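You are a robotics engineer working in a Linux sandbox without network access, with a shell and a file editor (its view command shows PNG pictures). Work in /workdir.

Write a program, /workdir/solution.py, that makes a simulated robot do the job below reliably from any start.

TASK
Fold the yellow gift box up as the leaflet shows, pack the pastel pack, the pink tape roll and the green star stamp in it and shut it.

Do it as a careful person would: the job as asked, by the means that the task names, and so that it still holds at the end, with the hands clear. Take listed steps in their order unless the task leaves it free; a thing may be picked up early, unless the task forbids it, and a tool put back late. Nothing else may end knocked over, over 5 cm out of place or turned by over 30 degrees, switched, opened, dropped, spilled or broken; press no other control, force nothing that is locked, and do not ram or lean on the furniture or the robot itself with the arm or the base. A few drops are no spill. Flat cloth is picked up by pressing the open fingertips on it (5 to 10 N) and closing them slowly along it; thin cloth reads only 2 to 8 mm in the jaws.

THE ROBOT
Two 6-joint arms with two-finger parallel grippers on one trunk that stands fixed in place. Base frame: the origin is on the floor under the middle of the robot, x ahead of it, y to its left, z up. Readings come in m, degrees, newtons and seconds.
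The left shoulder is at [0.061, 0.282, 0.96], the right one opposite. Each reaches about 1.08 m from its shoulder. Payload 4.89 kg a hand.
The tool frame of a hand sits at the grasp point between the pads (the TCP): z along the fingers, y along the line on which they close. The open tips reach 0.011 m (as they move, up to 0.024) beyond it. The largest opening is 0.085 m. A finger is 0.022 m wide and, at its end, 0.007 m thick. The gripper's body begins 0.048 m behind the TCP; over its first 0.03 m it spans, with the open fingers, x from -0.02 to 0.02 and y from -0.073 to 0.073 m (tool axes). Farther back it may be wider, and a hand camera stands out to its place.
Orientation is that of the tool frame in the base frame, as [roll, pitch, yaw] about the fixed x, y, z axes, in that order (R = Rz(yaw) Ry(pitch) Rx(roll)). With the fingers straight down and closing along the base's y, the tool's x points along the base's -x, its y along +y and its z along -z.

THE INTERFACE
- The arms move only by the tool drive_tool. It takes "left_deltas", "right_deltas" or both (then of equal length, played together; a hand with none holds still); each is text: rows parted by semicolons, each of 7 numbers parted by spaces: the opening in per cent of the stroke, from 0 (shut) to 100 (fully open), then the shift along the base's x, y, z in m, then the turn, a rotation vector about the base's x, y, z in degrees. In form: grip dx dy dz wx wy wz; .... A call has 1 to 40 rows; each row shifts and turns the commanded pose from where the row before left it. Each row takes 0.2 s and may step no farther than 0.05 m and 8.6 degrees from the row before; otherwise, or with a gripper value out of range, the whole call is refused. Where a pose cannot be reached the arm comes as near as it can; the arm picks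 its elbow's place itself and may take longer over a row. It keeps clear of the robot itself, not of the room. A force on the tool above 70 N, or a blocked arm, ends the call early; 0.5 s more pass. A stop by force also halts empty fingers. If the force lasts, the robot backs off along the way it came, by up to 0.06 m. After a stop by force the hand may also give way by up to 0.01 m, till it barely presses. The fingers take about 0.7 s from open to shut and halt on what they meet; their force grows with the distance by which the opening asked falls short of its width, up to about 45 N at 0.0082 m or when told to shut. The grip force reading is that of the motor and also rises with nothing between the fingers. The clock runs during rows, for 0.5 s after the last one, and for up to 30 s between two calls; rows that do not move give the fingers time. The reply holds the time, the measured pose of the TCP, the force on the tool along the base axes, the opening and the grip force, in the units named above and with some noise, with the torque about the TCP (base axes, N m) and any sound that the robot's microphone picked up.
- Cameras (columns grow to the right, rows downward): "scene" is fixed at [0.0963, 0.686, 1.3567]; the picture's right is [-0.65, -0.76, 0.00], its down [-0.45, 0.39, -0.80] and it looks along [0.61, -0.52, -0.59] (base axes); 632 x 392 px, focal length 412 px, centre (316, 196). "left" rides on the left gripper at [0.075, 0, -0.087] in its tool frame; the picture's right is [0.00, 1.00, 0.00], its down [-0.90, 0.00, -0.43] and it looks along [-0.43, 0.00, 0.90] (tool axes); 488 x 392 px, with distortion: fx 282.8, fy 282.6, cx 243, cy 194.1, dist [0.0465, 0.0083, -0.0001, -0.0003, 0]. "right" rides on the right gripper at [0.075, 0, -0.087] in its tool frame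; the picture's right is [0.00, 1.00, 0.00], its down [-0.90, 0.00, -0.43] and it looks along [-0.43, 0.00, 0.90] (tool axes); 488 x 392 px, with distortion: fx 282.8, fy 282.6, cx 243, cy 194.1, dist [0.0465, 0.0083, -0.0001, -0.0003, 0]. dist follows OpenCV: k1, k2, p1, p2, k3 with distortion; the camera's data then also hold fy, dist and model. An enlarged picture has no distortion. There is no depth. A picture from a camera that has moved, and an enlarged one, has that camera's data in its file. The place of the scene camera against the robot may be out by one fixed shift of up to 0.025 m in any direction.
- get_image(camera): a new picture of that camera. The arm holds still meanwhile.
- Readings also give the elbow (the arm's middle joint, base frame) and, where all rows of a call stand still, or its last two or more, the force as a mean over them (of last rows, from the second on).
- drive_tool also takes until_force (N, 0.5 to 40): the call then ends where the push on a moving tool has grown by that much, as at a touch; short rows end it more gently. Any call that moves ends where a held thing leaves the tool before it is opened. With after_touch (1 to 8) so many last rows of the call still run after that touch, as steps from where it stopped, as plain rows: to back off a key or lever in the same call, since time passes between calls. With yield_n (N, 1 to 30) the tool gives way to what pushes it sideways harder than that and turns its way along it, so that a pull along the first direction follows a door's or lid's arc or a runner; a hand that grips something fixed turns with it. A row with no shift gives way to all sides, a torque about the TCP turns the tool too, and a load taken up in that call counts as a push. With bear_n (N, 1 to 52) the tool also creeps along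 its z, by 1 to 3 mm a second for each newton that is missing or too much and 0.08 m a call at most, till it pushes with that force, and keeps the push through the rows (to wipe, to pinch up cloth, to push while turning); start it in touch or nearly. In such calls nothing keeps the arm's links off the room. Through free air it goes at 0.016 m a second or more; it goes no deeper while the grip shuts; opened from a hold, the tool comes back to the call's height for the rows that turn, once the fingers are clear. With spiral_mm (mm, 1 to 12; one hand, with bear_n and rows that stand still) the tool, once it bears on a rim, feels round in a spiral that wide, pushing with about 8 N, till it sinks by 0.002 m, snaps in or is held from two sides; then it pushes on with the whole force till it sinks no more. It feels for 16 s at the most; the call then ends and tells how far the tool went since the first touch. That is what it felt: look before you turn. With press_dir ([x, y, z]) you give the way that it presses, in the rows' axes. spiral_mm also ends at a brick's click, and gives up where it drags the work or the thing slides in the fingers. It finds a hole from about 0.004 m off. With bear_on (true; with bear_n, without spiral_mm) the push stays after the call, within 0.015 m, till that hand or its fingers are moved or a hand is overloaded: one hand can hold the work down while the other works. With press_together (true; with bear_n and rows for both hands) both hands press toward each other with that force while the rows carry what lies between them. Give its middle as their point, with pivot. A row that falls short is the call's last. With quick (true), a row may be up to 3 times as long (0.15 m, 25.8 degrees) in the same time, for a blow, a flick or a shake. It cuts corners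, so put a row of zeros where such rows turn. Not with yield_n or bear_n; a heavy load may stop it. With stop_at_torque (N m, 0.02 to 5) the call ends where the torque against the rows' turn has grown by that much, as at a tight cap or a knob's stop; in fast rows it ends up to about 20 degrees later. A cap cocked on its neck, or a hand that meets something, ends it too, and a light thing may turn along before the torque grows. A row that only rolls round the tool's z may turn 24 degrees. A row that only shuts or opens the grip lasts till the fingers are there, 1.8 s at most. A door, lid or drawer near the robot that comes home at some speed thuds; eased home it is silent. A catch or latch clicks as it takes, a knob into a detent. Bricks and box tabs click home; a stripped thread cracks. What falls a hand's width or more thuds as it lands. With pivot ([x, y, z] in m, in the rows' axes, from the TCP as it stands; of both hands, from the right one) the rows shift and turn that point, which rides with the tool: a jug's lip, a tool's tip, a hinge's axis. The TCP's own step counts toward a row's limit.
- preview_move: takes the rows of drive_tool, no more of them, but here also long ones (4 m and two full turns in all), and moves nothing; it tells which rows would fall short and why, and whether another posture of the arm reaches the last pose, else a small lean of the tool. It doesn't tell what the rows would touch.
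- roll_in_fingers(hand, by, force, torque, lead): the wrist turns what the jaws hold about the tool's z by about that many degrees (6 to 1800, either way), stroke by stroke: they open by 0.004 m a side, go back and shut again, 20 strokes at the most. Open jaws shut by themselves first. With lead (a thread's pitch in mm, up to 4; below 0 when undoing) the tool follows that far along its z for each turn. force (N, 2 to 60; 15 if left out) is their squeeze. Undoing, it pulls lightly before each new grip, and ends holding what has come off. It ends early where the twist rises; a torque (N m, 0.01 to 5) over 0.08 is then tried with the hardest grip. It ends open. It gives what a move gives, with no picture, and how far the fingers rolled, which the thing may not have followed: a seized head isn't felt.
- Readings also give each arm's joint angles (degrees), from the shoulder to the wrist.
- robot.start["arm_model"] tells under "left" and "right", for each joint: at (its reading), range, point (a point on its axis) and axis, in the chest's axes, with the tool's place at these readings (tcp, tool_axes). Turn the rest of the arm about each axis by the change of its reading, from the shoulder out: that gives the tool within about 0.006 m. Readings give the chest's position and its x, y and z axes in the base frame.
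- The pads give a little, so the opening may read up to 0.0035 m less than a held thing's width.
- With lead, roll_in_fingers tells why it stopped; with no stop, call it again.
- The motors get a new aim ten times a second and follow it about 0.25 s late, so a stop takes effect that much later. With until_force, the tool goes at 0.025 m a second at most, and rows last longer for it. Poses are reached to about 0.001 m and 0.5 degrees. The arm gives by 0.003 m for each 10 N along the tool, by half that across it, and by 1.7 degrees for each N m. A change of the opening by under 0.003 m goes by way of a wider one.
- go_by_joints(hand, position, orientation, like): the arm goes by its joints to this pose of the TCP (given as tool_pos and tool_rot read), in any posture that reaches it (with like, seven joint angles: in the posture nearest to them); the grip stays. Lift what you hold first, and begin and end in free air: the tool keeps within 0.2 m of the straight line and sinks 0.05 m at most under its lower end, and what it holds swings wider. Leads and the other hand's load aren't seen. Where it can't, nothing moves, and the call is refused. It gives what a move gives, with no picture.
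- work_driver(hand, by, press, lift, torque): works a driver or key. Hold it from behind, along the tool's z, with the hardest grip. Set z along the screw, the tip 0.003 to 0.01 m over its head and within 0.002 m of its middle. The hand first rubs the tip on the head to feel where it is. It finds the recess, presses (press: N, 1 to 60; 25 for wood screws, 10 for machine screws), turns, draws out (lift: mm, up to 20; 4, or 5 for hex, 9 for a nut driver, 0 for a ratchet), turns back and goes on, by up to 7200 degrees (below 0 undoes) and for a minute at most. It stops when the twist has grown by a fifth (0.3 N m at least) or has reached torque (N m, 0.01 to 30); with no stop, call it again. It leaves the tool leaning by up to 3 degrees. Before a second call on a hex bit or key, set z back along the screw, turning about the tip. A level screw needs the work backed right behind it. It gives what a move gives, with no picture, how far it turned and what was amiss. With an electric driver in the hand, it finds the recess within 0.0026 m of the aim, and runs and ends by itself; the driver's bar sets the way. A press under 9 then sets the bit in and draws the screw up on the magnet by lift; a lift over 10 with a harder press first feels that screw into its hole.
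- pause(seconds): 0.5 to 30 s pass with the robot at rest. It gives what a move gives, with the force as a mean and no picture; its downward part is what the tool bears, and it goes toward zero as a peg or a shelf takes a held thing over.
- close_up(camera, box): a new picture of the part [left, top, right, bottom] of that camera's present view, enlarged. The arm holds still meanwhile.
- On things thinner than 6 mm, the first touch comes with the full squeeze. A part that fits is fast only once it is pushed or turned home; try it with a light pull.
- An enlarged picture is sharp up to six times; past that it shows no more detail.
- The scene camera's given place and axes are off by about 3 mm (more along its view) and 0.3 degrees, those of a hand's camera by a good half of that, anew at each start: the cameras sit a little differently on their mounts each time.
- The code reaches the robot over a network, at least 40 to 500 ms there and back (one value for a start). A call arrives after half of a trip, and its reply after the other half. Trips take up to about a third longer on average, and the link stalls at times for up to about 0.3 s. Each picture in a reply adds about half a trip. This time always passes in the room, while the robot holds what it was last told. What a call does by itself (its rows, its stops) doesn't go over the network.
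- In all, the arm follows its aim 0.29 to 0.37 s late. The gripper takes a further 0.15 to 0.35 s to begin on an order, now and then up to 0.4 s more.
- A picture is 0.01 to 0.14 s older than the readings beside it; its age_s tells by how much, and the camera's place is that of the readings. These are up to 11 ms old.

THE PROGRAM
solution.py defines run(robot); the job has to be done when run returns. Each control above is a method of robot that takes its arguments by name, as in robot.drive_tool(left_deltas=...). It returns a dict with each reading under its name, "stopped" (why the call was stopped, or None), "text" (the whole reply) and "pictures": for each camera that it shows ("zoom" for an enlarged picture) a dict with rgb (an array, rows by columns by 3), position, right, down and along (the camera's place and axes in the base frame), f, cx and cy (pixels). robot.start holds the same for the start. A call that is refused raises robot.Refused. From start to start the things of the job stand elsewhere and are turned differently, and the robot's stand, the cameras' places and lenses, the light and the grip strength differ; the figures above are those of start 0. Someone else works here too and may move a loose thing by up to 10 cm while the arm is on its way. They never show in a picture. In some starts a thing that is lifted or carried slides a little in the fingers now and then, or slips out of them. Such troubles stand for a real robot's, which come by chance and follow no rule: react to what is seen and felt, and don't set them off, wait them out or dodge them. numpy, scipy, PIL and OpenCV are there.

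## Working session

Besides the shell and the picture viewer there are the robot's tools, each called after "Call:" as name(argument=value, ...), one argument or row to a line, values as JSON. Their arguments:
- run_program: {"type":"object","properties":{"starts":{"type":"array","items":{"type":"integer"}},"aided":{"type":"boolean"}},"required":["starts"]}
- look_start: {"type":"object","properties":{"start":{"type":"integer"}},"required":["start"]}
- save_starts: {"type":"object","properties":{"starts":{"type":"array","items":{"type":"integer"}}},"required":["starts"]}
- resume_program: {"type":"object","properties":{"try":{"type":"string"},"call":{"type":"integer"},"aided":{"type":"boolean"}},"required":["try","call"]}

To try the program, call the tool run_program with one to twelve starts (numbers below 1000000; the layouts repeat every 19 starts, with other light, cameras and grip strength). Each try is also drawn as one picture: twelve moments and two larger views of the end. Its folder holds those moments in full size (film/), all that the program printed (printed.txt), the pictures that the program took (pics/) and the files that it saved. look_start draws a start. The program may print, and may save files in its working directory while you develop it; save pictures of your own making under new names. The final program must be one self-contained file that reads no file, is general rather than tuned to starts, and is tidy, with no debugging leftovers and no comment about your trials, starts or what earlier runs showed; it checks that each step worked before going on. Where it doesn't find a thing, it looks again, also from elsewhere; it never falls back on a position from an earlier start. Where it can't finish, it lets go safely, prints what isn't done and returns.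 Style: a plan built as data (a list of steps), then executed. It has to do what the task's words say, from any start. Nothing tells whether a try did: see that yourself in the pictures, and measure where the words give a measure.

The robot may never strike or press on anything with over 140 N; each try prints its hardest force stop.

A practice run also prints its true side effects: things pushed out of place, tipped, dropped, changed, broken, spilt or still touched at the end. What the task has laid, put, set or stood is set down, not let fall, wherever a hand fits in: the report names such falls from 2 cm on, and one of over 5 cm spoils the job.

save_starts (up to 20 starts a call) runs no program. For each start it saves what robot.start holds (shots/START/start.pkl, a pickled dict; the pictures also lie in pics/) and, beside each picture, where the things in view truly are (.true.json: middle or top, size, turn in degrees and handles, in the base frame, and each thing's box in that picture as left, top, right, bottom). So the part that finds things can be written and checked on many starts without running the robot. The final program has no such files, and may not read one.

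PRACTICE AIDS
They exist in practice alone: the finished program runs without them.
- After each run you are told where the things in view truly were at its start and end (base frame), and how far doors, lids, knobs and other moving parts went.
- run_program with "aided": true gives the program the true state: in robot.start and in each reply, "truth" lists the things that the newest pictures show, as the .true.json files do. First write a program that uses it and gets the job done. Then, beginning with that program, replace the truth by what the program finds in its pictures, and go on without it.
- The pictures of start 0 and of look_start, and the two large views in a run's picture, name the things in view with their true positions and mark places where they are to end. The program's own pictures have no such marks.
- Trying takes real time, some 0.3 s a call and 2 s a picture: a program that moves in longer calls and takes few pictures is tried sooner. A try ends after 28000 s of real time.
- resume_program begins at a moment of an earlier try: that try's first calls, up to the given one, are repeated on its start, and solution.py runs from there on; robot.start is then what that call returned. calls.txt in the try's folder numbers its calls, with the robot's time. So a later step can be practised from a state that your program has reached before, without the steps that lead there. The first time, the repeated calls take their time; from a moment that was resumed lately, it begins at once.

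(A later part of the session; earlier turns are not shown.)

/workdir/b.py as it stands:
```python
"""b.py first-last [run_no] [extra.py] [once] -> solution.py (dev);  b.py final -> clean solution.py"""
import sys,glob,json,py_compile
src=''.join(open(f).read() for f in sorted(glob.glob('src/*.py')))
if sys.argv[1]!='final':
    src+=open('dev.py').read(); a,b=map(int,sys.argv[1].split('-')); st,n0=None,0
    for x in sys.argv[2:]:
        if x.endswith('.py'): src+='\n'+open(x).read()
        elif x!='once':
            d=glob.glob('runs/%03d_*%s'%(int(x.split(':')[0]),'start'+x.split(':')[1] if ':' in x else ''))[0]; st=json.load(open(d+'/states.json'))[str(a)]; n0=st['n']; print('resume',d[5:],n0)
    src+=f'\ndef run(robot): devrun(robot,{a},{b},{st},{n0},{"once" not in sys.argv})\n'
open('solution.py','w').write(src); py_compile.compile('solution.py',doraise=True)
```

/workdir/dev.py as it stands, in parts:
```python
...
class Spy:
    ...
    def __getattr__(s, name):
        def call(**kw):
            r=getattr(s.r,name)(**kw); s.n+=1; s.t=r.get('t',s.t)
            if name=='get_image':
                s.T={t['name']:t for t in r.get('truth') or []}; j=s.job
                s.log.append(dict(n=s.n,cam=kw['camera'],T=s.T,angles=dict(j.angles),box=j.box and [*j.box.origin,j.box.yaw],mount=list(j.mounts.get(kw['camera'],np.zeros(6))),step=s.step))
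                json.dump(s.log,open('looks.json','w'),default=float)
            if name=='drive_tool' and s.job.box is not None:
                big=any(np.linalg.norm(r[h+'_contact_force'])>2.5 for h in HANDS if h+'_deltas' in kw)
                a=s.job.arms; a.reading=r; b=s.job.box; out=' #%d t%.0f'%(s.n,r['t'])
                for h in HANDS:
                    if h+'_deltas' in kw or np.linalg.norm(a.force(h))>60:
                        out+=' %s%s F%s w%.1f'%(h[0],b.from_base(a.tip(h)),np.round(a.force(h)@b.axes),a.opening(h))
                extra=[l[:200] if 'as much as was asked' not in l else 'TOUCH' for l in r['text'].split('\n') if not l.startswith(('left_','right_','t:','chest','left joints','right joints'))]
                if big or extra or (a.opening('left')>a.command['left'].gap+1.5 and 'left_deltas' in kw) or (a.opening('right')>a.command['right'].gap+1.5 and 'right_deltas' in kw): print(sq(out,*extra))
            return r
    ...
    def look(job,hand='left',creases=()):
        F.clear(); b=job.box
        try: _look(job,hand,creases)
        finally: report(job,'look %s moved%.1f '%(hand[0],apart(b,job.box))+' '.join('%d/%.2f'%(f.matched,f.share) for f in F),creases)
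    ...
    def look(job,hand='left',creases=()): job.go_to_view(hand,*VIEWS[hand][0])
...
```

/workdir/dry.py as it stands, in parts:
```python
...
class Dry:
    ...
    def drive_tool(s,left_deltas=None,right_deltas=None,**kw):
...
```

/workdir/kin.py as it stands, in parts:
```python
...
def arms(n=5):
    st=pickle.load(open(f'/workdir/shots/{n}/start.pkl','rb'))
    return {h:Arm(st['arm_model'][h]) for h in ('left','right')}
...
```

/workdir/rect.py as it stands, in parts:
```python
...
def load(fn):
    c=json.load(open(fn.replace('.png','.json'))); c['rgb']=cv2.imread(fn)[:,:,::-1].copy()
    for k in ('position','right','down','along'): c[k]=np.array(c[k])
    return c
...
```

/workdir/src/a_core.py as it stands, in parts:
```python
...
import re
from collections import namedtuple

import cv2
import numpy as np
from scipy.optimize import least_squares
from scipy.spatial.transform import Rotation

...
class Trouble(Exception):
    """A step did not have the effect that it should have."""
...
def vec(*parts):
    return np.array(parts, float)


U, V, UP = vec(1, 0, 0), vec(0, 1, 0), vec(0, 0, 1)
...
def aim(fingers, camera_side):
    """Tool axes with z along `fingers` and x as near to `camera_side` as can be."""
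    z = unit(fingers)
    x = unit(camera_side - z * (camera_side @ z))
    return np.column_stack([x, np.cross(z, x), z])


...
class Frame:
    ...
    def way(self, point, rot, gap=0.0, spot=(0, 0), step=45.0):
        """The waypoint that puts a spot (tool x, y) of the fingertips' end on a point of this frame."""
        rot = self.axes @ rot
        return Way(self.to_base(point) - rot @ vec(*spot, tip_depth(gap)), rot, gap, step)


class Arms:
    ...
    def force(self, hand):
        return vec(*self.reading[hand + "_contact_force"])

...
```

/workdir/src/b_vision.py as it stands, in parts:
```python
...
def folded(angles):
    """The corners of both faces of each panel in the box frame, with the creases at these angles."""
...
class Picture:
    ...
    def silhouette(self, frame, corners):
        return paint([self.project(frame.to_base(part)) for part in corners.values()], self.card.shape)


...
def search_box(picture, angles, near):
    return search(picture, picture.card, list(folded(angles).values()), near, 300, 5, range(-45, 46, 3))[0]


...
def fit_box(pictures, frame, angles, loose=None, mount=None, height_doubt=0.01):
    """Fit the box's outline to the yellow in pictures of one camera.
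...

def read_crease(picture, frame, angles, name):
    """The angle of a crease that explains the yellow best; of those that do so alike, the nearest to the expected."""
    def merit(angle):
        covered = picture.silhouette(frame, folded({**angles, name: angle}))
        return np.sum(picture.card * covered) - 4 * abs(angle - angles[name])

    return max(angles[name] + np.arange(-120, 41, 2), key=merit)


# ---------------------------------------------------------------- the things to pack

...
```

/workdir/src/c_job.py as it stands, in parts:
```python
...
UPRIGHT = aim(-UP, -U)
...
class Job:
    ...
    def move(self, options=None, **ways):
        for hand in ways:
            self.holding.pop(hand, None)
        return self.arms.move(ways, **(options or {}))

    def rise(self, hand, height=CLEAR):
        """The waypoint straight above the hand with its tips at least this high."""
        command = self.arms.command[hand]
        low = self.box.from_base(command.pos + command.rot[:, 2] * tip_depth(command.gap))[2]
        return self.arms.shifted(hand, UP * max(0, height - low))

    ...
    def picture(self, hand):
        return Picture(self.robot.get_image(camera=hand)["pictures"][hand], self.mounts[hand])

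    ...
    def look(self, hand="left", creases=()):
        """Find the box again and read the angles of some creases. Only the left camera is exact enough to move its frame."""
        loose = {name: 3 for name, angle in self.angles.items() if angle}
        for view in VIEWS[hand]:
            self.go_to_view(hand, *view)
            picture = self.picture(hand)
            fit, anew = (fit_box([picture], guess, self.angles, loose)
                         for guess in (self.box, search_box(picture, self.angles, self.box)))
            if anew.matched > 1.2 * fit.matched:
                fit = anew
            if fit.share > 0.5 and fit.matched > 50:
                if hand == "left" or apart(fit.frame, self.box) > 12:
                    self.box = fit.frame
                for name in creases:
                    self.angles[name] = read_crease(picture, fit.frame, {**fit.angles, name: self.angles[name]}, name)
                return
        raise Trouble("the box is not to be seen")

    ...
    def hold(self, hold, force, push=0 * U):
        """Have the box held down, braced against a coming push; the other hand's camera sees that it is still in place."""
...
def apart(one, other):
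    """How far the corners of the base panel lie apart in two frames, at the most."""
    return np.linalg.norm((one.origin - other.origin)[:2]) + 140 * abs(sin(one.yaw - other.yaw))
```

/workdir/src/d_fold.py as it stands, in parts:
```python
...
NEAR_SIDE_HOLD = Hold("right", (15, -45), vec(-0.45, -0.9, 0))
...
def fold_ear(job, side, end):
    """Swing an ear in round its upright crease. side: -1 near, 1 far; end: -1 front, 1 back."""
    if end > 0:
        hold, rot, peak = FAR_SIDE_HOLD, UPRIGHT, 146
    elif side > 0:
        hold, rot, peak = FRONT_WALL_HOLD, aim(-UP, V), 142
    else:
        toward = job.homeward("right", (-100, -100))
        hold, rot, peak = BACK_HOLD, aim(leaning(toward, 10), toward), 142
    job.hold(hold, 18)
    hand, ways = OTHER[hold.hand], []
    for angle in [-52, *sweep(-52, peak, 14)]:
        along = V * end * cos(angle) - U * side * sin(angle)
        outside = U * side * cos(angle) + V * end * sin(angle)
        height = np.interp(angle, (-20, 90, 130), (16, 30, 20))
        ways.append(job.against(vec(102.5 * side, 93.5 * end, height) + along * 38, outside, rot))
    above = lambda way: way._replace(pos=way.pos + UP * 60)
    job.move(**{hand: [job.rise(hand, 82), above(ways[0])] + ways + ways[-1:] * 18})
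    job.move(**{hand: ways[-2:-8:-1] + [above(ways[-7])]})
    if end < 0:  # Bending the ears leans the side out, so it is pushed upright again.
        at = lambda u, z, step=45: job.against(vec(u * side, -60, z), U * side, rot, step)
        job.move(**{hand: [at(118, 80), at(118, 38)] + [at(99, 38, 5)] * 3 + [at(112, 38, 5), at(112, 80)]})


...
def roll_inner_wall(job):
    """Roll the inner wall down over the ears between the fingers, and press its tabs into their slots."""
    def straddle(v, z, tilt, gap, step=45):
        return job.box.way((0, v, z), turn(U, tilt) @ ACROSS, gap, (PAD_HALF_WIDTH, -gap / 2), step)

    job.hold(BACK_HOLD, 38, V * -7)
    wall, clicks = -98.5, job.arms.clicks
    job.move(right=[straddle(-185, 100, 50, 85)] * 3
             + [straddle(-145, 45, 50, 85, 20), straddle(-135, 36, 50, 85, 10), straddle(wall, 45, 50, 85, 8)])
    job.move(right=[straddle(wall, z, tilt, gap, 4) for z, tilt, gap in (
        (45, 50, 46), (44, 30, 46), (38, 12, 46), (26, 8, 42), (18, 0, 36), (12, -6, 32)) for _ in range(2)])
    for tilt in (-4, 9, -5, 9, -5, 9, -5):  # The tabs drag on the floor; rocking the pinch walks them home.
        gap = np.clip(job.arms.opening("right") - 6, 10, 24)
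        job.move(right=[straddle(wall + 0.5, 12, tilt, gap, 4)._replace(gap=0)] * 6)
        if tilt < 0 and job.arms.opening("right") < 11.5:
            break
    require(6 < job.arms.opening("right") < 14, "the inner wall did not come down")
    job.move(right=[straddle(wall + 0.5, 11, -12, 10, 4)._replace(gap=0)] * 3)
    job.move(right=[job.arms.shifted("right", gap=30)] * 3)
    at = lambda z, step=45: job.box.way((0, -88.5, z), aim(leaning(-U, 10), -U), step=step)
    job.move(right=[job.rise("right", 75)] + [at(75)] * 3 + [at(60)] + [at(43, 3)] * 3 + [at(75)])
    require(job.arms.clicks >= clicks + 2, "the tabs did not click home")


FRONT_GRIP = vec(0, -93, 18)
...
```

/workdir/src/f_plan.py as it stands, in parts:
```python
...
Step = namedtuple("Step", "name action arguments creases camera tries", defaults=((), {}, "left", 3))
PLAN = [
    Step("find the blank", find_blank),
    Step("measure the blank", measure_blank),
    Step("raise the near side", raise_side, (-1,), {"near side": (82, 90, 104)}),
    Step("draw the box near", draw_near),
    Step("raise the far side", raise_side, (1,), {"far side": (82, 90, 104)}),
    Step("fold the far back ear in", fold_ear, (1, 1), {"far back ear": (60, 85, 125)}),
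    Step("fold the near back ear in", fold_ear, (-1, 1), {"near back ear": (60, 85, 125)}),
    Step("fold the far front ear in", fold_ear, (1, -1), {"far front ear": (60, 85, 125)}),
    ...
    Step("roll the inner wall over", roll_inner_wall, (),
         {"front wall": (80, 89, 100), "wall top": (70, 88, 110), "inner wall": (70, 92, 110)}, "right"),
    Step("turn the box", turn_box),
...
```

```bash
cd /workdir && grep -E "^==|look" runs/037_start0/printed.txt | cut -c1-170
```

```text
== 0 find the blank #0 t0 rt0
== 1 measure the blank #2 t3 rt3
> look l moved4.5 135/0.99 135/0.99 #5 err[-3.7 -3.2 -2] -0.2 |
== 2 raise the near side #13 t28 rt36
> look l moved2.2 143/0.98 143/0.98 #21 err[-1.8 -1.2 0] -0.3 ns~94 | nbe=-29 nfe=-29 ns=90
== 3 draw the box near #21 t59 rt80
> look l moved3.1 142/0.97 142/0.97 #23 err[-2.1 -1.5 0] -0.0 |
> look l moved3.4 140/0.97 140/0.97 #30 err[-0.9 -1.4 0] -0.2 |
== 4 raise the far side #30 t78 rt101
> look l moved0.0 139/0.97 139/0.97 #32 err[-1 -1.4 0] -0.2 |
> look l moved2.5 135/0.88 135/0.89 #42 err[-1.9 -1.1 0] -0.3 fs~92 | fbe=-20 ffe=-20 fs=88
== 5 fold the far back ear in #42 t118 rt157
> look l moved1.9 138/0.93 139/0.93 #50 err[-0.7 -0.7 0] -0.1 fbe~85 | fbe=83 fs=83
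== 6 fold the near back ear in #50 t142 rt191
> look l moved0.7 141/0.97 141/0.97 #55 err[-1.1 -0.3 0] -0.2 nbe~85 | nbe=83 ns=85
== 7 fold the far front ear in #55 t161 rt217
> look l moved0.7 139/0.95 139/0.95 #57 err[-0.5 -0.7 0] -0.2 |
> look l moved0.5 141/0.97 141/0.97 #65 err[-1 -0.5 0] -0.2 ffe~85 | ffe=81 fs=88
== 8 fold the near front ear in #65 t189 rt256
> look r moved0.0 103/0.82 103/0.82 #68 err[-1 0.5 0] -0.2 |
> look r moved0.0 103/0.84 103/0.84 #75 err[-1 0.5 0] -0.2 nfe~85 | nfe=82 ns=88
== 9 raise the front wall #75 t221 rt294
> look r moved0.0 63/0.47 63/0.47 150/0.82 150/0.82 #90 err[-2 -1 0] -0.5 fw~51 wt~53 | fw=50 iw=5 nfe=86 ffe=86 wt=51
== 10 roll the inner wall over #90 t266 rt354
```

```bash
cd /workdir
python3 - <<'EOF'
import re
p='src/d_fold.py'; s=open(p).read()
s=s.replace("FAR_SIDE_HOLD, UPRIGHT, 146","FAR_SIDE_HOLD, UPRIGHT, 161").replace("aim(-UP, V), 142","aim(-UP, V), 148").replace("toward), 142","toward), 147")
s=s.replace("np.interp(angle, (-20, 90, 130), (16, 30, 20))","np.interp(angle, (-20, 90, 130), (16, 30, 20))")
open(p,'w').write(s)
p='src/b_vision.py'; s=open(p).read()
a=s.index('def read_crease'); b=s.index('# ---------------------------------------------------------------- the things')
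s=s[:a]+'''def read_creases(picture, frame, angles, names):
    """The angles of some creases that explain the yellow best; of those that do so alike, the nearest to the expected."""
    expected = vec(*(angles[name] for name in names))

    def merit(trial):
        covered = picture.silhouette(frame, folded({**angles, **dict(zip(names, trial))}))
        return np.sum(picture.card * covered) - 4 * np.sum(abs(trial - expected))

    best = expected
    for changes in (range(-96, 41, 8), range(-6, 7, 2)):
        best = max((best + change for change in product(changes, repeat=len(names))), key=merit)
    return {**angles, **dict(zip(names, best))}


'''+s[b:]
open(p,'w').write(s)
p='src/a_core.py'; s=open(p).read()
s=s.replace("from scipy.optimize import least_squares\n","").replace("from collections import namedtuple\n","from collections import namedtuple\nfrom itertools import product\n")
open(p,'w').write(s)
p='src/c_job.py'; s=open(p).read()
a=s.index("            fit, anew = ("); b=s.index("        raise Trouble(\"the box is not")
s=s[:a]+'''            fit = fit_box([picture], self.box, self.angles, loose)
            if fit.share < 0.85:
                shapes = [self.angles] + [read_creases(picture, self.box, self.angles, creases)] * bool(creases)
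                anew = max((fit_box([picture], guess, angles, loose) for angles in shapes
                            for guess in (self.box, search_box(picture, angles, self.box))), key=lambda fit: fit.matched)
                fit = anew if anew.matched > 1.15 * fit.matched else fit
            if fit.share > 0.5 and fit.matched > 50:
                if hand == "left" or apart(fit.frame, self.box) > 12:
                    self.box = fit.frame
                read = read_creases(picture, fit.frame, {**fit.angles, **{name: self.angles[name] for name in creases}}, creases)
                self.angles.update({name: read[name] for name in creases})
                return
'''+s[b:]
open(p,'w').write(s)
p='src/f_plan.py'; s=open(p).read()
s=s.replace('''         {"front wall": (80, 89, 100), "wall top": (70, 88, 110), "inner wall": (70, 92, 110)}, "right"),''','''         {"front wall": (80, 89, 100), "inner wall": (70, 92, 110)}, "right"),''')
s=s.replace('''(1, 1), {"far back ear": (60, 85, 125)''','''(1, 1), {"far back ear": (60, 90, 125)''').replace('''{"near back ear": (60, 85, 125)''','''{"near back ear": (60, 90, 125)''')
open(p,'w').write(s)
p='src/d_fold.py'; s=open(p).read()
s=s.replace('''"the tabs did not click home")\n''','''"the tabs did not click home")\n    job.angles["wall top"] = 88\n''')
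open(p,'w').write(s)
EOF
grep -n least_squares src/* dev.py dry.py; python3 b.py 5-99 37 once
```

```text
resume 037_start0 42
```

Call:
resume_program(
  try="037_start0",
  call=42,
  aided=true,
)

```text
start 0: the program ran to its end; ended at 473 s after 115 calls; force stops 0; side effects: none; picture: runs/040_start0/film.png
truly, at the start (base frame, m): yellow gift box middle [0.778, 0.266, 0.741], turned 19.0 degrees; pastel pack middle [0.848, -0.118, 0.754], turned 93.0 degrees; yellow gift box inside top [0.778, 0.268, 0.743], turned 19.0 degrees; pink tape roll middle [0.939, -0.103, 0.754], turned 87.0 degrees; green star stamp middle [1.0, -0.145, 0.755], turned 75.0 degrees; yellow gift box left side middle [0.658, 0.225, 0.741], turned to 0.0 degrees (shut 90.0, open 0.0); yellow gift box left back ear middle [0.619, 0.34, 0.741], turned to 0.0 degrees (shut 90.0, open 0.0); yellow gift box back wall middle [0.739, 0.382, 0.741], turned to -0.0 degrees (shut 90.0, open 0.0); yellow gift box left front ear middle [0.698, 0.109, 0.741], turned to -0.0 degrees (shut 90.0, open 0.0); yellow gift box left lid wing middle [0.589, 0.458, 0.741], turned to 0.0 degrees (shut 90.0, open 0.0); yellow gift box front wall middle [0.818, 0.15, 0.741], turned to -0.0 degrees (shut 90.0, open 0.0); yellow gift box lid middle [0.701, 0.493, 0.741], turned to -0.0 degrees (shut 90.0, open 0.0); yellow gift box right side middle [0.899, 0.307, 0.741], turned to 0.0 degrees (shut 90.0, open 0.0); yellow gift box wall top middle [0.827, 0.123, 0.741], turned to -0.0 degrees (shut 90.0, open 0.0); yellow gift box right back ear middle [0.859, 0.423, 0.741], turned to 0.0 degrees (shut 90.0, open 0.0); yellow gift box inner wall middle [0.837, 0.096, 0.741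], turned to 0.0 degrees (shut 90.0, open 0.0)
truly, at the end (base frame, m): yellow gift box middle [0.717, 0.197, 0.741], turned 12.0 degrees; pastel pack middle [0.848, -0.118, 0.754], turned 93.0 degrees; yellow gift box inside top [0.717, 0.199, 0.743], turned 12.0 degrees; pink tape roll middle [0.939, -0.103, 0.754], turned 87.0 degrees; green star stamp middle [1.0, -0.145, 0.755], turned 75.0 degrees; wooden board middle [0.913, -0.122, 0.745], turned 87.0 degrees; yellow gift box lid flap middle [0.658, 0.483, 0.879], turned to 78.4 degrees (shut 90.0, open 0.0); yellow gift box left lid wing middle [0.58, 0.387, 0.831], turned to 93.9 degrees (shut 90.0, open 0.0); yellow gift box lid middle [0.672, 0.414, 0.812], turned to 3.6 degrees (shut 90.0, open 0.0); yellow gift box wall top middle [0.736, 0.106, 0.793], turned to 86.2 degrees (shut 90.0, open 0.0); yellow gift box inner wall middle [0.736, 0.11, 0.768], turned to 93.0 degrees (shut 90.0, open 0.0); yellow gift box right lid wing middle [0.768, 0.426, 0.831], turned to 93.3 degrees (shut 90.0, open 0.0); red sock middle [1.017, -0.381, 0.744]; yellow gift box right side middle [0.817, 0.218, 0.767], turned to 89.8 degrees (shut 90.0, open 0.0); yellow gift box back wall middle [0.693, 0.314, 0.753], turned to 27.2 degrees (shut 90.0, open 0.0); yellow gift box left back ear middle [0.627, 0.273, 0.767], turned to 91.3 degrees (shut 90.0, open 0.0)
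truly, parts that move: yellow gift box left side turns from 90 (shut) to 0 (open) degrees: 0 at the start, 0 to 154.2 on the way, 90 at the end; yellow gift box left back ear turns from 90 (shut) to 0 (open) degrees: 0 at the start, -56.9 to 157.4 on the way, 91.3 at the end; yellow gift box back wall turns from 90 (shut) to 0 (open) degrees: -0 at the start, -0.2 to 34.4 on the way, 27.2 at the end; yellow gift box left front ear turns from 90 (shut) to 0 (open) degrees: -0 at the start, -56.9 to 144.5 on the way, 89.6 at the end; yellow gift box left lid wing turns from 90 (shut) to 0 (open) degrees: 0 at the start, -0.3 to 158.9 on the way, 93.9 at the end; yellow gift box front wall turns from 90 (shut) to 0 (open) degrees: -0 at the start, -0.1 to 90.5 on the way, 89.5 at the end; yellow gift box lid turns from 90 (shut) to 0 (open) degrees: -0 at the start, -1.5 to 17.1 on the way, 3.6 at the end; yellow gift box right side turns from 90 (shut) to 0 (open) degrees: 0 at the start, 0 to 149.4 on the way, 89.8 at the end
 -5 40] w0.0
#88 t267 r[11.5 -74.3 80.1] F[1 -3 -2] w85.0
#89 t275 r[11.5 -81.9 17.9] F[-0 -2 6] w33.2
#90 t278 r[12.1 -89 17.5] F[-4 -19 8] w10.4
#91 t280 r[12.2 -90.3 16.6] F[-1 -6 4] w14.8 heard: click, click
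> look r moved0.0 128/0.95 #95 err[-4.4 -5.1 0] -1.7 fw~91 iw~92 | fw=90 iw=93 nfe=90 ffe=90 fs=90 wt=86
== 11 turn the box #95 t290 rt268
#96 t296 r[0.6 -89.4 17.4] F[2 8 1] w9.6
#97 t297 r[0.4 -89.6 17.4] F[-1 6 1] w9.6
#99 t305 r[20.4 -200.1 18.9] F[-0 -1 0] w9.6
> look l moved6.5 143/0.99 #101 err[-1.2 0.2 0] -0.3 |
== 12 raise the back wall and the lid #101 t307 rt300
#103 t314 r[-3.3 -97.8 18.7] F[0 -0 1] w9.6
#105 t318 r[-4 -93.8 18.6] F[-0 1 0] w9.6
> look l moved0.8 138/0.97 #110 err[-1.2 0.5 0] -0.5 bw~30 l~6 | l=3
== 13 fold the near wing in #110 t336 rt342
> look l moved0.3 136/0.93 #112 err[-1.2 0.2 0] -0.3 | bw=32
#113 t345 r[-3.6 -16.8 3] F[3 3 25] w0.1
#114 t347 r[-3.6 -16.8 2.8] F[-6 -3 38] w0.1
#115 t348 r[-3.5 -16.8 2.9] F[1 2 38] w0.1
#117 t355 l[-123.7 258.1 119.4] F[0 1 0] w2.7
#118 t356 l[-123.6 258.1 119.4] F[1 -1 0] w2.7
#119 t364 l[-106 244 138.3] F[-0 -1 0] w2.7
#121 t371 l[-88.8 250.9 123.3] F[-3 1 1] w36.1
#122 t372 l[-88.3 253.7 119.4] F[-1 2 2] w9.8 stopped in row 5 (left hand): the held thing left the tool; the commanded pose is now the measured one
#123 t374 l[-87.8 253.1 119.5] F[-1 5 4] w9.8
> look l moved5.9 139/0.95 #127 err[-1.2 -0.1 0] -0.4 nwg~96 |
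== 14 fold the far wing in #127 t386 rt415
#128 t388 r[-4.4 -16.3 2.8] F[-9 -5 32] w0.1
#129 t390 r[-4.4 -16.2 2.8] F[-4 -0 36] w0.1
#130 t392 r[-4.4 -16.3 2.8] F[1 -0 38] w0.1
#132 t398 l[122.4 257.2 117.1] F[-1 -2 -0] w2.9
#133 t400 l[122.4 257.2 117.1] F[-1 -1 -1] w2.9
#134 t406 l[104 242.2 137.4] F[-2 -2 -1] w2.9
#136 t413 l[89.4 250.5 123.9] F[3 -0 -1] w36.3
#137 t415 l[87.6 253.3 119.6] F[5 2 1] w9.8
> look l moved2.5 134/0.94 #141 err[-2.1 -0.7 0] -0.0 fwg~96 |
== 15 fold the tuck flap in #141 t427 rt478
#143 t435 l[-1.5 297.7 145] F[1 -1 0] w3.4
#144 t436 l[-1.4 297.6 145.1] F[0 -2 1] w3.0
#145 t440 l[-1.5 304.5 88] F[1 -1 0] w3.0
#147 t448 l[-1.4 274.4 157.3] F[2 1 0] w3.0
> look l moved0.7 136/0.95 #150 err[-1.9 -0.3 0] -0.1 tf~78 | bw=28 lf=78
== 16 pack the pastel pack #150 t454 rt522
  > see #153 True pack 0.89[0 -1] -3; roll 0.88[3 -1]
  > see #155 True pack 0.89[-0 -1] +2; roll 0.93[2 -1]; stamp 0.86[2 -1] +0
TROUBLE the fingers did not get down beside the pastel pack
SUMMARY t473 ['16:the fingers did not get down beside the pastel pack', 'GAVE UP']
```

```bash
cd /workdir && tail -9 runs/040_start0/calls.txt; ls runs/040_start0 runs/040_start0/pics | tail -12; python3 -c "
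import json;s=json.load(open('runs/040_start0/states.json'));print(s['16']['box'],s['16']['n'])"
```

```text
149 453.8 s drive_tool
150 454.3 s get_image
151 458.1 s drive_tool
152 463.3 s drive_tool
153 463.7 s get_image
154 467.4 s drive_tool
155 467.9 s get_image
156 470.6 s drive_tool
157 473.1 s drive_tool
146_left.json
146_left.png
164_left.json
164_left.png
179_left.json
179_left.png
189_left.json
189_left.png
193_right.json
193_right.png
195_right.json
195_right.png
[[717.1784189398116, 198.32033054224365, 740.0291576027183], 11.52996995336871] 150
```

View /workdir/runs/040_start0/film.png

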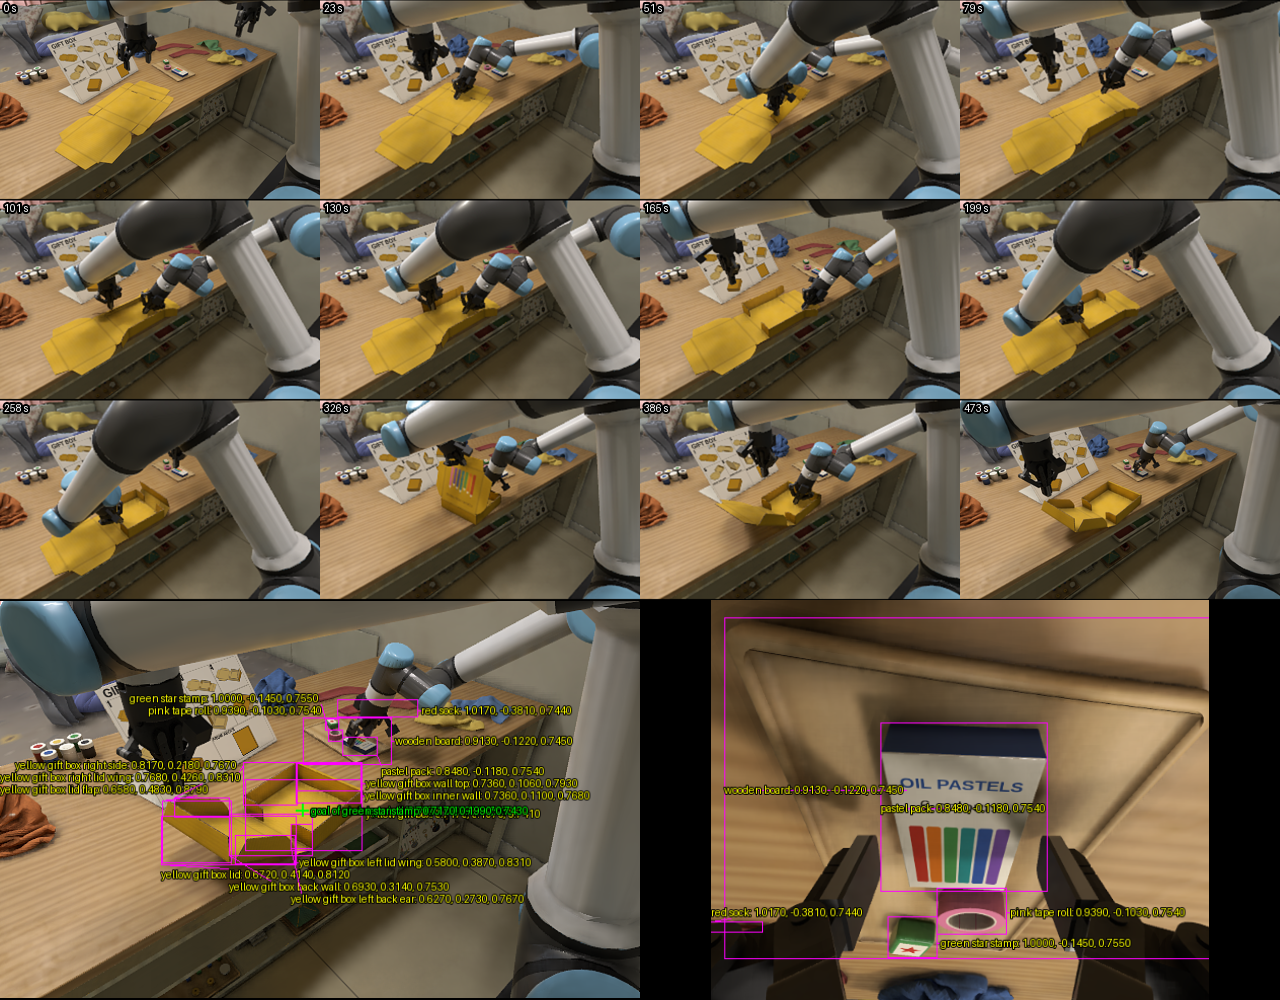

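```bash
cd /workdir && cat > solution.py <<'EOF'
def run(robot):
    print(robot.start['text'][:1500])
    for i in range(3):
        r=robot.drive_tool(right_deltas="80 0 0 -0.004 0 0 0",until_force=4)
        print([l for l in r['text'].split('\n') if not l.startswith(('left','chest','right_j','right_e'))], r['stopped'])
EOF
```

```text
(no output)
```

Call:
resume_program(
  try="040_start0",
  call=157,
  aided=true,
)

```text
start 0: the program ran to its end; ended at 473 s after 3 calls; force stops 1, the hardest at 72 N; side effects: none; picture: runs/041_start0/film.png
truly, at the start (base frame, m): yellow gift box middle [0.778, 0.266, 0.741], turned 19.0 degrees; pastel pack middle [0.848, -0.118, 0.754], turned 93.0 degrees; yellow gift box inside top [0.778, 0.268, 0.743], turned 19.0 degrees; pink tape roll middle [0.939, -0.103, 0.754], turned 87.0 degrees; green star stamp middle [1.0, -0.145, 0.755], turned 75.0 degrees; yellow gift box left side middle [0.658, 0.225, 0.741], turned to 0.0 degrees (shut 90.0, open 0.0); yellow gift box left back ear middle [0.619, 0.34, 0.741], turned to 0.0 degrees (shut 90.0, open 0.0); yellow gift box back wall middle [0.739, 0.382, 0.741], turned to -0.0 degrees (shut 90.0, open 0.0); yellow gift box left front ear middle [0.698, 0.109, 0.741], turned to -0.0 degrees (shut 90.0, open 0.0); yellow gift box left lid wing middle [0.589, 0.458, 0.741], turned to 0.0 degrees (shut 90.0, open 0.0); yellow gift box front wall middle [0.818, 0.15, 0.741], turned to -0.0 degrees (shut 90.0, open 0.0); yellow gift box lid middle [0.701, 0.493, 0.741], turned to -0.0 degrees (shut 90.0, open 0.0); yellow gift box right side middle [0.899, 0.307, 0.741], turned to 0.0 degrees (shut 90.0, open 0.0); yellow gift box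 wall top middle [0.827, 0.123, 0.741], turned to -0.0 degrees (shut 90.0, open 0.0); yellow gift box right back ear middle [0.859, 0.423, 0.741], turned to 0.0 degrees (shut 90.0, open 0.0); yellow gift box inner wall middle [0.837, 0.096, 0.741], turned to 0.0 degrees (shut 90.0, open 0.0)
truly, at the end (base frame, m): yellow gift box middle [0.713, 0.196, 0.741], turned 16.0 degrees; pastel pack middle [0.848, -0.118, 0.754], turned 93.0 degrees; yellow gift box inside top [0.713, 0.198, 0.743], turned 16.0 degrees; pink tape roll middle [0.939, -0.103, 0.754], turned 87.0 degrees; green star stamp middle [1.0, -0.145, 0.755], turned 75.0 degrees; wooden board middle [0.913, -0.122, 0.745], turned 87.0 degrees; yellow gift box lid flap middle [0.631, 0.493, 0.855], turned to 77.1 degrees (shut 90.0, open 0.0); yellow gift box front wall middle [0.739, 0.103, 0.767], turned to 89.5 degrees (shut 90.0, open 0.0); yellow gift box left lid wing middle [0.564, 0.386, 0.816], turned to 101.4 degrees (shut 90.0, open 0.0); yellow gift box wall top middle [0.738, 0.106, 0.793], turned to 86.1 degrees (shut 90.0, open 0.0); yellow gift box lid middle [0.652, 0.416, 0.797], turned to 3.2 degrees (shut 90.0, open 0.0); yellow gift box inner wall middle [0.737, 0.11, 0.768], turned to 93.1 degrees (shut 90.0, open 0.0); yellow gift box right lid wing middle [0.755, 0.441, 0.815], turned to 64.2 degrees (shut 90.0, open 0.0); red sock middle [1.017, -0.381, 0.744]; yellow gift box right side middle [0.811, 0.224, 0.767], turned to 89.9 degrees (shut 90.0, open 0.0); yellow gift box back wall middle [0.681, 0.313, 0.751], turned to 20.7 degrees (shut 90.0, open 0.0)
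truly, parts that move: yellow gift box left side turns from 90 (shut) to 0 (open) degrees: 0 at the start, 0 to 90.2 on the way, 90 at the end; yellow gift box left back ear turns from 90 (shut) to 0 (open) degrees: 0 at the start, -29.6 to 158.4 on the way, 91.4 at the end; yellow gift box back wall turns from 90 (shut) to 0 (open) degrees: -0 at the start, -2.7 to 90.5 on the way, 20.7 at the end; yellow gift box left front ear turns from 90 (shut) to 0 (open) degrees: -0 at the start, -29.6 to 144 on the way, 89.6 at the end; yellow gift box left lid wing turns from 90 (shut) to 0 (open) degrees: 0 at the start, -0.1 to 172 on the way, 101.4 at the end; yellow gift box front wall turns from 90 (shut) to 0 (open) degrees: -0 at the start, -0.1 to 90.6 on the way, 89.5 at the end; yellow gift box lid turns from 90 (shut) to 0 (open) degrees: -0 at the start, -1.4 to 16.8 on the way, 3.2 at the end; yellow gift box right side turns from 90 (shut) to 0 (open) degrees: 0 at the start, 0 to 90.1 on the way, 89.9 at the end
t: 469.0
left_tool_pos: [0.6097, 0.5154, 1.0246]
left_tool_rot: [179.8, 0.7, -168.1]
left_contact_force: [-0.1, -0.5, 0.0]
left_ft_torque: [-0.03, -0.02, 0.02]
left_gripper_width: 0.0
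left_gripper_force: 35.9
left_joint angles: [-23.7, 8.6, 0.0, 98.4, 107.7, 90.0, -11.8]
left_elbow: [0.1204, 0.4381, 1.3797]
right_tool_pos: [0.8513, -0.1163, 0.7992]
right_tool_rot: [-177.2, 21.8, -175.1]
right_contact_force: [-0.1, 0.4, 0.4]
right_ft_torque: [-0.04, -0.02, 0.02]
right_gripper_width: 0.0682
right_gripper_force: 0.0
right_joint angles: [13.7, 53.3, 0.0, 72.1, 146.5, 96.1, 8.2]
right_elbow: [0.387, -0.3305, 1.2115]
right joints allow a turn about the tool's z of: [160.0, -180.0]
chest position: [-0.0001, 0.0001, 0.96]
chest axes: [[1.0, 0.0, 0.0], [0.0, 1.0, 0.0], [0.0, 0.0, 1.0]]
stops so far: 1, the hardest at 72 N
['t: 470.2', 'right_tool_pos: [0.8513, -0.1163, 0.7952]', 'right_tool_rot: [-177.2, 21.8, -175.1]', 'right_contact_force: [0.3, -0.5, 0.3]', 'right_ft_torque: [-0.02, -0.01, 0.01]', 'right_gripper_width: 0.0682', 'right_gripper_force: 0.1', "right joints allow a turn about the tool's z of: [160.0, -180.0]", 'stops so far: 1, the hardest at 72 N'] None
['t: 471.5', 'right_tool_pos: [0.8512, -0.1165, 0.7906]', 'right_tool_rot: [-177.2, 21.8, -175.1]', 'right_contact_force: [-0.2, 1.4, -0.3]', 'right_ft_torque: [0.01, 0.0, 0.0]', 'right_gripper_width: 0.0682', 'right_gripper_force: 0.0', "right joints allow a turn about the tool's z of: [160.0, -180.0]", 'stops so far: 1, the hardest at 72 N'] None
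['t: 472.7', 'right_tool_pos: [0.8515, -0.1162, 0.7868]', 'right_tool_rot: [-177.2, 21.8, -175.1]', 'right_contact_force: [-1.3, -0.4, 0.0]', 'right_ft_torque: [0.0, -0.04, -0.01]', 'right_gripper_width: 0.0682', 'right_gripper_force: 0.0', "right joints allow a turn about the tool's z of: [160.0, -180.0]", 'stops so far: 1, the hardest at 72 N'] None
```

```bash
cd /workdir && sed -i "s/                if big or extra or /                if big or extra or 'until_force' in kw or /" dev.py && sed -i "s/if not l.startswith(('left_','right_','t:','chest','left joints','right joints'))/if not l.startswith(('left_','right_','t:','chest','left joints','right joints','stops so far'))/" dev.py && cat > ex/x2.py <<'EOF'
PLAN[1:]=[Step('look',lambda job:job.look())]+PLAN[16:19]
EOF
python3 b.py 0-99 ex/x2.py once
```

```text
(no output)
```

Call:
run_program(
  starts=[0],
  aided=true,
)

```text
start 0: the program ran to its end; ended at 32 s after 14 calls; force stops 0; side effects: gift pastels is still touched; picture: runs/042_start0/film.png
truly, at the start (base frame, m): yellow gift box middle [0.778, 0.266, 0.741], turned 19.0 degrees; pastel pack middle [0.848, -0.118, 0.754], turned 93.0 degrees; yellow gift box inside top [0.778, 0.268, 0.743], turned 19.0 degrees; pink tape roll middle [0.939, -0.103, 0.754], turned 87.0 degrees; green star stamp middle [1.0, -0.145, 0.755], turned 75.0 degrees; yellow gift box left side middle [0.658, 0.225, 0.741], turned to 0.0 degrees (shut 90.0, open 0.0); yellow gift box left back ear middle [0.619, 0.34, 0.741], turned to 0.0 degrees (shut 90.0, open 0.0); yellow gift box back wall middle [0.739, 0.382, 0.741], turned to -0.0 degrees (shut 90.0, open 0.0); yellow gift box left front ear middle [0.698, 0.109, 0.741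], turned to -0.0 degrees (shut 90.0, open 0.0); yellow gift box left lid wing middle [0.589, 0.458, 0.741], turned to 0.0 degrees (shut 90.0, open 0.0); yellow gift box front wall middle [0.818, 0.15, 0.741], turned to -0.0 degrees (shut 90.0, open 0.0); yellow gift box lid middle [0.701, 0.493, 0.741], turned to -0.0 degrees (shut 90.0, open 0.0); yellow gift box right side middle [0.899, 0.307, 0.741], turned to 0.0 degrees (shut 90.0, open 0.0); yellow gift box wall top middle [0.827, 0.123, 0.741], turned to -0.0 degrees (shut 90.0, open 0.0); yellow gift box right back ear middle [0.859, 0.423, 0.741], turned to 0.0 degrees (shut 90.0, open 0.0); yellow gift box inner wall middle [0.837, 0.096, 0.741], turned to 0.0 degrees (shut 90.0, open 0.0)
truly, at the end (base frame, m): yellow gift box middle [0.778, 0.266, 0.741], turned 19.0 degrees; pastel pack middle [0.773, 0.286, 0.811], turned 107.0 degrees; yellow gift box inside top [0.778, 0.268, 0.743], turned 19.0 degrees; yellow gift box back wall middle [0.739, 0.382, 0.741], turned to -0.0 degrees (shut 90.0, open 0.0); yellow gift box left side middle [0.658, 0.225, 0.741], turned to 0.0 degrees (shut 90.0, open 0.0); yellow gift box right side middle [0.899, 0.307, 0.741], turned to 0.0 degrees (shut 90.0, open 0.0); yellow gift box front wall middle [0.818, 0.15, 0.741], turned to -0.0 degrees (shut 90.0, open 0.0); yellow gift box left back ear middle [0.619, 0.34, 0.741], turned to 0.0 degrees (shut 90.0, open 0.0); yellow gift box right back ear middle [0.859, 0.423, 0.741], turned to 0.0 degrees (shut 90.0, open 0.0); yellow gift box wall top middle [0.827, 0.123, 0.741], turned to -0.0 degrees (shut 90.0, open 0.0); yellow gift box left front ear middle [0.698, 0.109, 0.741], turned to -0.0 degrees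 (shut 90.0, open 0.0); yellow gift box right front ear middle [0.938, 0.191, 0.741], turned to -0.0 degrees (shut 90.0, open 0.0); yellow gift box inner wall middle [0.837, 0.096, 0.741], turned to 0.0 degrees (shut 90.0, open 0.0); yellow gift box lid middle [0.701, 0.493, 0.741], turned to -0.0 degrees (shut 90.0, open 0.0); yellow gift box left lid wing middle [0.589, 0.458, 0.741], turned to 0.0 degrees (shut 90.0, open 0.0); yellow gift box right lid wing middle [0.811, 0.534, 0.741], turned to 0.0 degrees (shut 90.0, open 0.0)
truly, parts that move: yellow gift box left side turns from 90 (shut) to 0 (open) degrees: 0 at the start, 0 to 0 on the way, 0 at the end; yellow gift box left back ear turns from 90 (shut) to 0 (open) degrees: 0 at the start, 0 to 0 on the way, 0 at the end; yellow gift box back wall turns from 90 (shut) to 0 (open) degrees: -0 at the start, -0 to -0 on the way, -0 at the end; yellow gift box left front ear turns from 90 (shut) to 0 (open) degrees: -0 at the start, -0 to -0 on the way, -0 at the end; yellow gift box left lid wing turns from 90 (shut) to 0 (open) degrees: 0 at the start, 0 to 0 on the way, 0 at the end; yellow gift box front wall turns from 90 (shut) to 0 (open) degrees: -0 at the start, -0 to -0 on the way, -0 at the end; yellow gift box lid turns from 90 (shut) to 0 (open) degrees: -0 at the start, -0 to -0 on the way, -0 at the end; yellow gift box right side turns from 90 (shut) to 0 (open) degrees: 0 at the start, 0 to 0 on the way, 0 at the end
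== 0 find the blank #0 t0 rt0
== 1 look #2 t3 rt3
> look l moved4.6 134/0.98 #4 err[-3.8 -3.3 -1.9] -0.3 |
== 2 pack the pastel pack #4 t6 rt7
  > see #7 True pack 0.83[3 0] +2; roll 0.88[4 -1]
  > see #9 True pack 0.85[2 -0] +2; roll 0.94[5 -0]; stamp 0.89[7 -1] +0
#11 t22 r[-50.1 -383.5 11.9] F[0 -0 1] w68.4 TOUCH
#13 t26 r[-49.6 -384.5 13.3] F[-0 0 0] w50.3
#14 t32 r[9.1 23.8 69.8] F[0 -0 -0] w50.3 right hand out of reach, approached as far as the arm can: row 22 (row 22: joint 3 at its end (1 is at the shoulder); short by 0.018 m and 0.0 degrees)
TROUBLE a hand fell short of its pose
SUMMARY t32 ['2:a hand fell short of its pose', 'GAVE UP']
```

```bash
cd /workdir && cat > ex/x3.py <<'EOF'
def t(job):
    job.hold(NEAR_SIDE_HOLD,40); print(job.arms.force('right'))
    job.move(left=[job.box.way((0,250,20),UPRIGHT)]); print(job.arms.force('right'))
    job.move({'until_force':5},left=[job.box.way((0,250,-10),UPRIGHT,step=5)]); print(job.arms.force('right'), job.arms.reading['text'][-420:])
    job.move(left=[job.rise('left')]); print(job.arms.force('right'))
PLAN[1:]=[Step('t',t)]
EOF
python3 b.py 0-99 ex/x3.py once
```

```text
(no output)
```

Call:
run_program(
  starts=[5],
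)

```text
start 5: the program ran to its end; ended at 25 s after 11 calls; force stops 0; side effects: gift box is still touched; picture: runs/043_start5/film.png
truly, at the start (base frame, m): yellow gift box middle [0.68, 0.185, 0.741], turned 0.0 degrees; pastel pack middle [0.695, -0.135, 0.754], turned 87.0 degrees; yellow gift box inside top [0.68, 0.187, 0.743], turned 0.0 degrees; pink tape roll middle [0.787, -0.13, 0.754], turned 81.0 degrees; green star stamp middle [0.843, -0.177, 0.755], turned 69.0 degrees; yellow gift box left side middle [0.553, 0.186, 0.741], turned to 0.0 degrees (shut 90.0, open 0.0); yellow gift box left back ear middle [0.553, 0.307, 0.741], turned to 0.0 degrees (shut 90.0, open 0.0); yellow gift box back wall middle [0.68, 0.308, 0.741], turned to -0.0 degrees (shut 90.0, open 0.0); wooden board middle [0.759, -0.145, 0.745], turned 81.0 degrees; yellow gift box left front ear middle [0.553, 0.063, 0.741], turned to -0.0 degrees (shut 90.0, open 0.0); yellow gift box front wall middle [0.68, 0.063, 0.741], turned to -0.0 degrees (shut 90.0, open 0.0); yellow gift box left lid wing middle [0.563, 0.428, 0.741], turned to 0.0 degrees (shut 90.0, open 0.0); yellow gift box lid middle [0.68, 0.425, 0.741], turned to 0.0 degrees (shut 90.0, open 0.0); yellow gift box right side middle [0.807, 0.185, 0.741], turned to 0.0 degrees (shut 90.0, open 0.0); yellow gift box right back ear middle [0.807, 0.307, 0.741], turned to 0.0 degrees (shut 90.0, open 0.0); yellow gift box wall top middle [0.68, 0.034, 0.741], turned to -0.0 degrees (shut 90.0, open 0.0)
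truly, at the end (base frame, m): yellow gift box middle [0.68, 0.186, 0.741], turned 0.0 degrees; yellow gift box inside top [0.68, 0.187, 0.743], turned 0.0 degrees; pink tape roll middle [0.787, -0.13, 0.754], turned 81.0 degrees; green star stamp middle [0.843, -0.177, 0.755], turned 69.0 degrees; yellow gift box front wall middle [0.68, 0.063, 0.742], turned to 0.0 degrees (shut 90.0, open 0.0); yellow gift box wall top middle [0.68, 0.035, 0.742], turned to -0.0 degrees (shut 90.0, open 0.0); yellow gift box right side middle [0.808, 0.186, 0.742], turned to 0.0 degrees (shut 90.0, open 0.0); yellow gift box inner wall middle [0.68, 0.006, 0.742], turned to -0.0 degrees (shut 90.0, open 0.0); yellow gift box lid middle [0.681, 0.425, 0.741], turned to -0.0 degrees (shut 90.0, open 0.0); yellow gift box right front ear middle [0.807, 0.063, 0.742], turned to 0.0 degrees (shut 90.0, open 0.0); yellow gift box left side middle [0.553, 0.186, 0.742], turned to 0.0 degrees (shut 90.0, open 0.0); yellow gift box left front ear middle [0.553, 0.063, 0.742], turned to 0.0 degrees (shut 90.0, open 0.0); yellow gift box lid flap middle [0.681, 0.538, 0.742], turned to 0.0 degrees (shut 90.0, open 0.0); yellow gift box back wall middle [0.681, 0.308, 0.741], turned to 0.0 degrees (shut 90.0, open 0.0); yellow gift box left lid wing middle [0.564, 0.429, 0.742], turned to 0.0 degrees (shut 90.0, open 0.0); yellow gift box right lid wing middle [0.798, 0.428, 0.742], turned to 0.0 degrees (shut 90.0, open 0.0)
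truly, parts that move: yellow gift box left side turns from 90 (shut) to 0 (open) degrees: 0 at the start, 0 to 0 on the way, 0 at the end; yellow gift box left back ear turns from 90 (shut) to 0 (open) degrees: 0 at the start, 0 to 0 on the way, 0 at the end; yellow gift box back wall turns from 90 (shut) to 0 (open) degrees: -0 at the start, -0 to -0 on the way, 0 at the end; yellow gift box left front ear turns from 90 (shut) to 0 (open) degrees: -0 at the start, -0 to -0 on the way, 0 at the end; yellow gift box front wall turns from 90 (shut) to 0 (open) degrees: -0 at the start, -0 to -0 on the way, 0 at the end; yellow gift box left lid wing turns from 90 (shut) to 0 (open) degrees: 0 at the start, 0 to 0 on the way, 0 at the end; yellow gift box lid turns from 90 (shut) to 0 (open) degrees: 0 at the start, 0 to 0 on the way, -0 at the end; yellow gift box right side turns from 90 (shut) to 0 (open) degrees: 0 at the start, 0 to 0 on the way, 0 at the end
== 0 find the blank #0 t0 rt0
== 1 t #2 t3 rt3
> look l moved3.6 131/0.96 #5 |
#6 t15 r[14.4 -42 1.5] F[2 0 26] w0.2
#7 t17 r[14.4 -42 3.4] F[-4 -2 38] w0.2
#8 t18 r[14.4 -42 3.3] F[-0 1 39] w0.2
[ 0.   0.7 38.7]
[-0.3 -0.4 38.7]
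#10 t24 l[0.1 251.2 3] F[-0 1 2] w0.1 TOUCH
[-1.1 -1.2  3.5] , 54.7, 0.0, 81.4, 163.2, 71.8, -122.2]
right_elbow: [0.3668, -0.2558, 1.2038]
left joints allow a turn about the tool's z of: [160.0, -190.0]
chest position: [0.0, -0.0002, 0.9601]
chest axes: [[1.0, 0.0, 0.0002], [0.0, 1.0, 0.0001], [-0.0002, -0.0001, 1.0]]
stopped in row 6 (left hand): the force on the tool changed by as much as was asked; the commanded pose now lies on the row's line, as far along as the tool got
[1.  0.3 2.9]
SUMMARY t25 []
```

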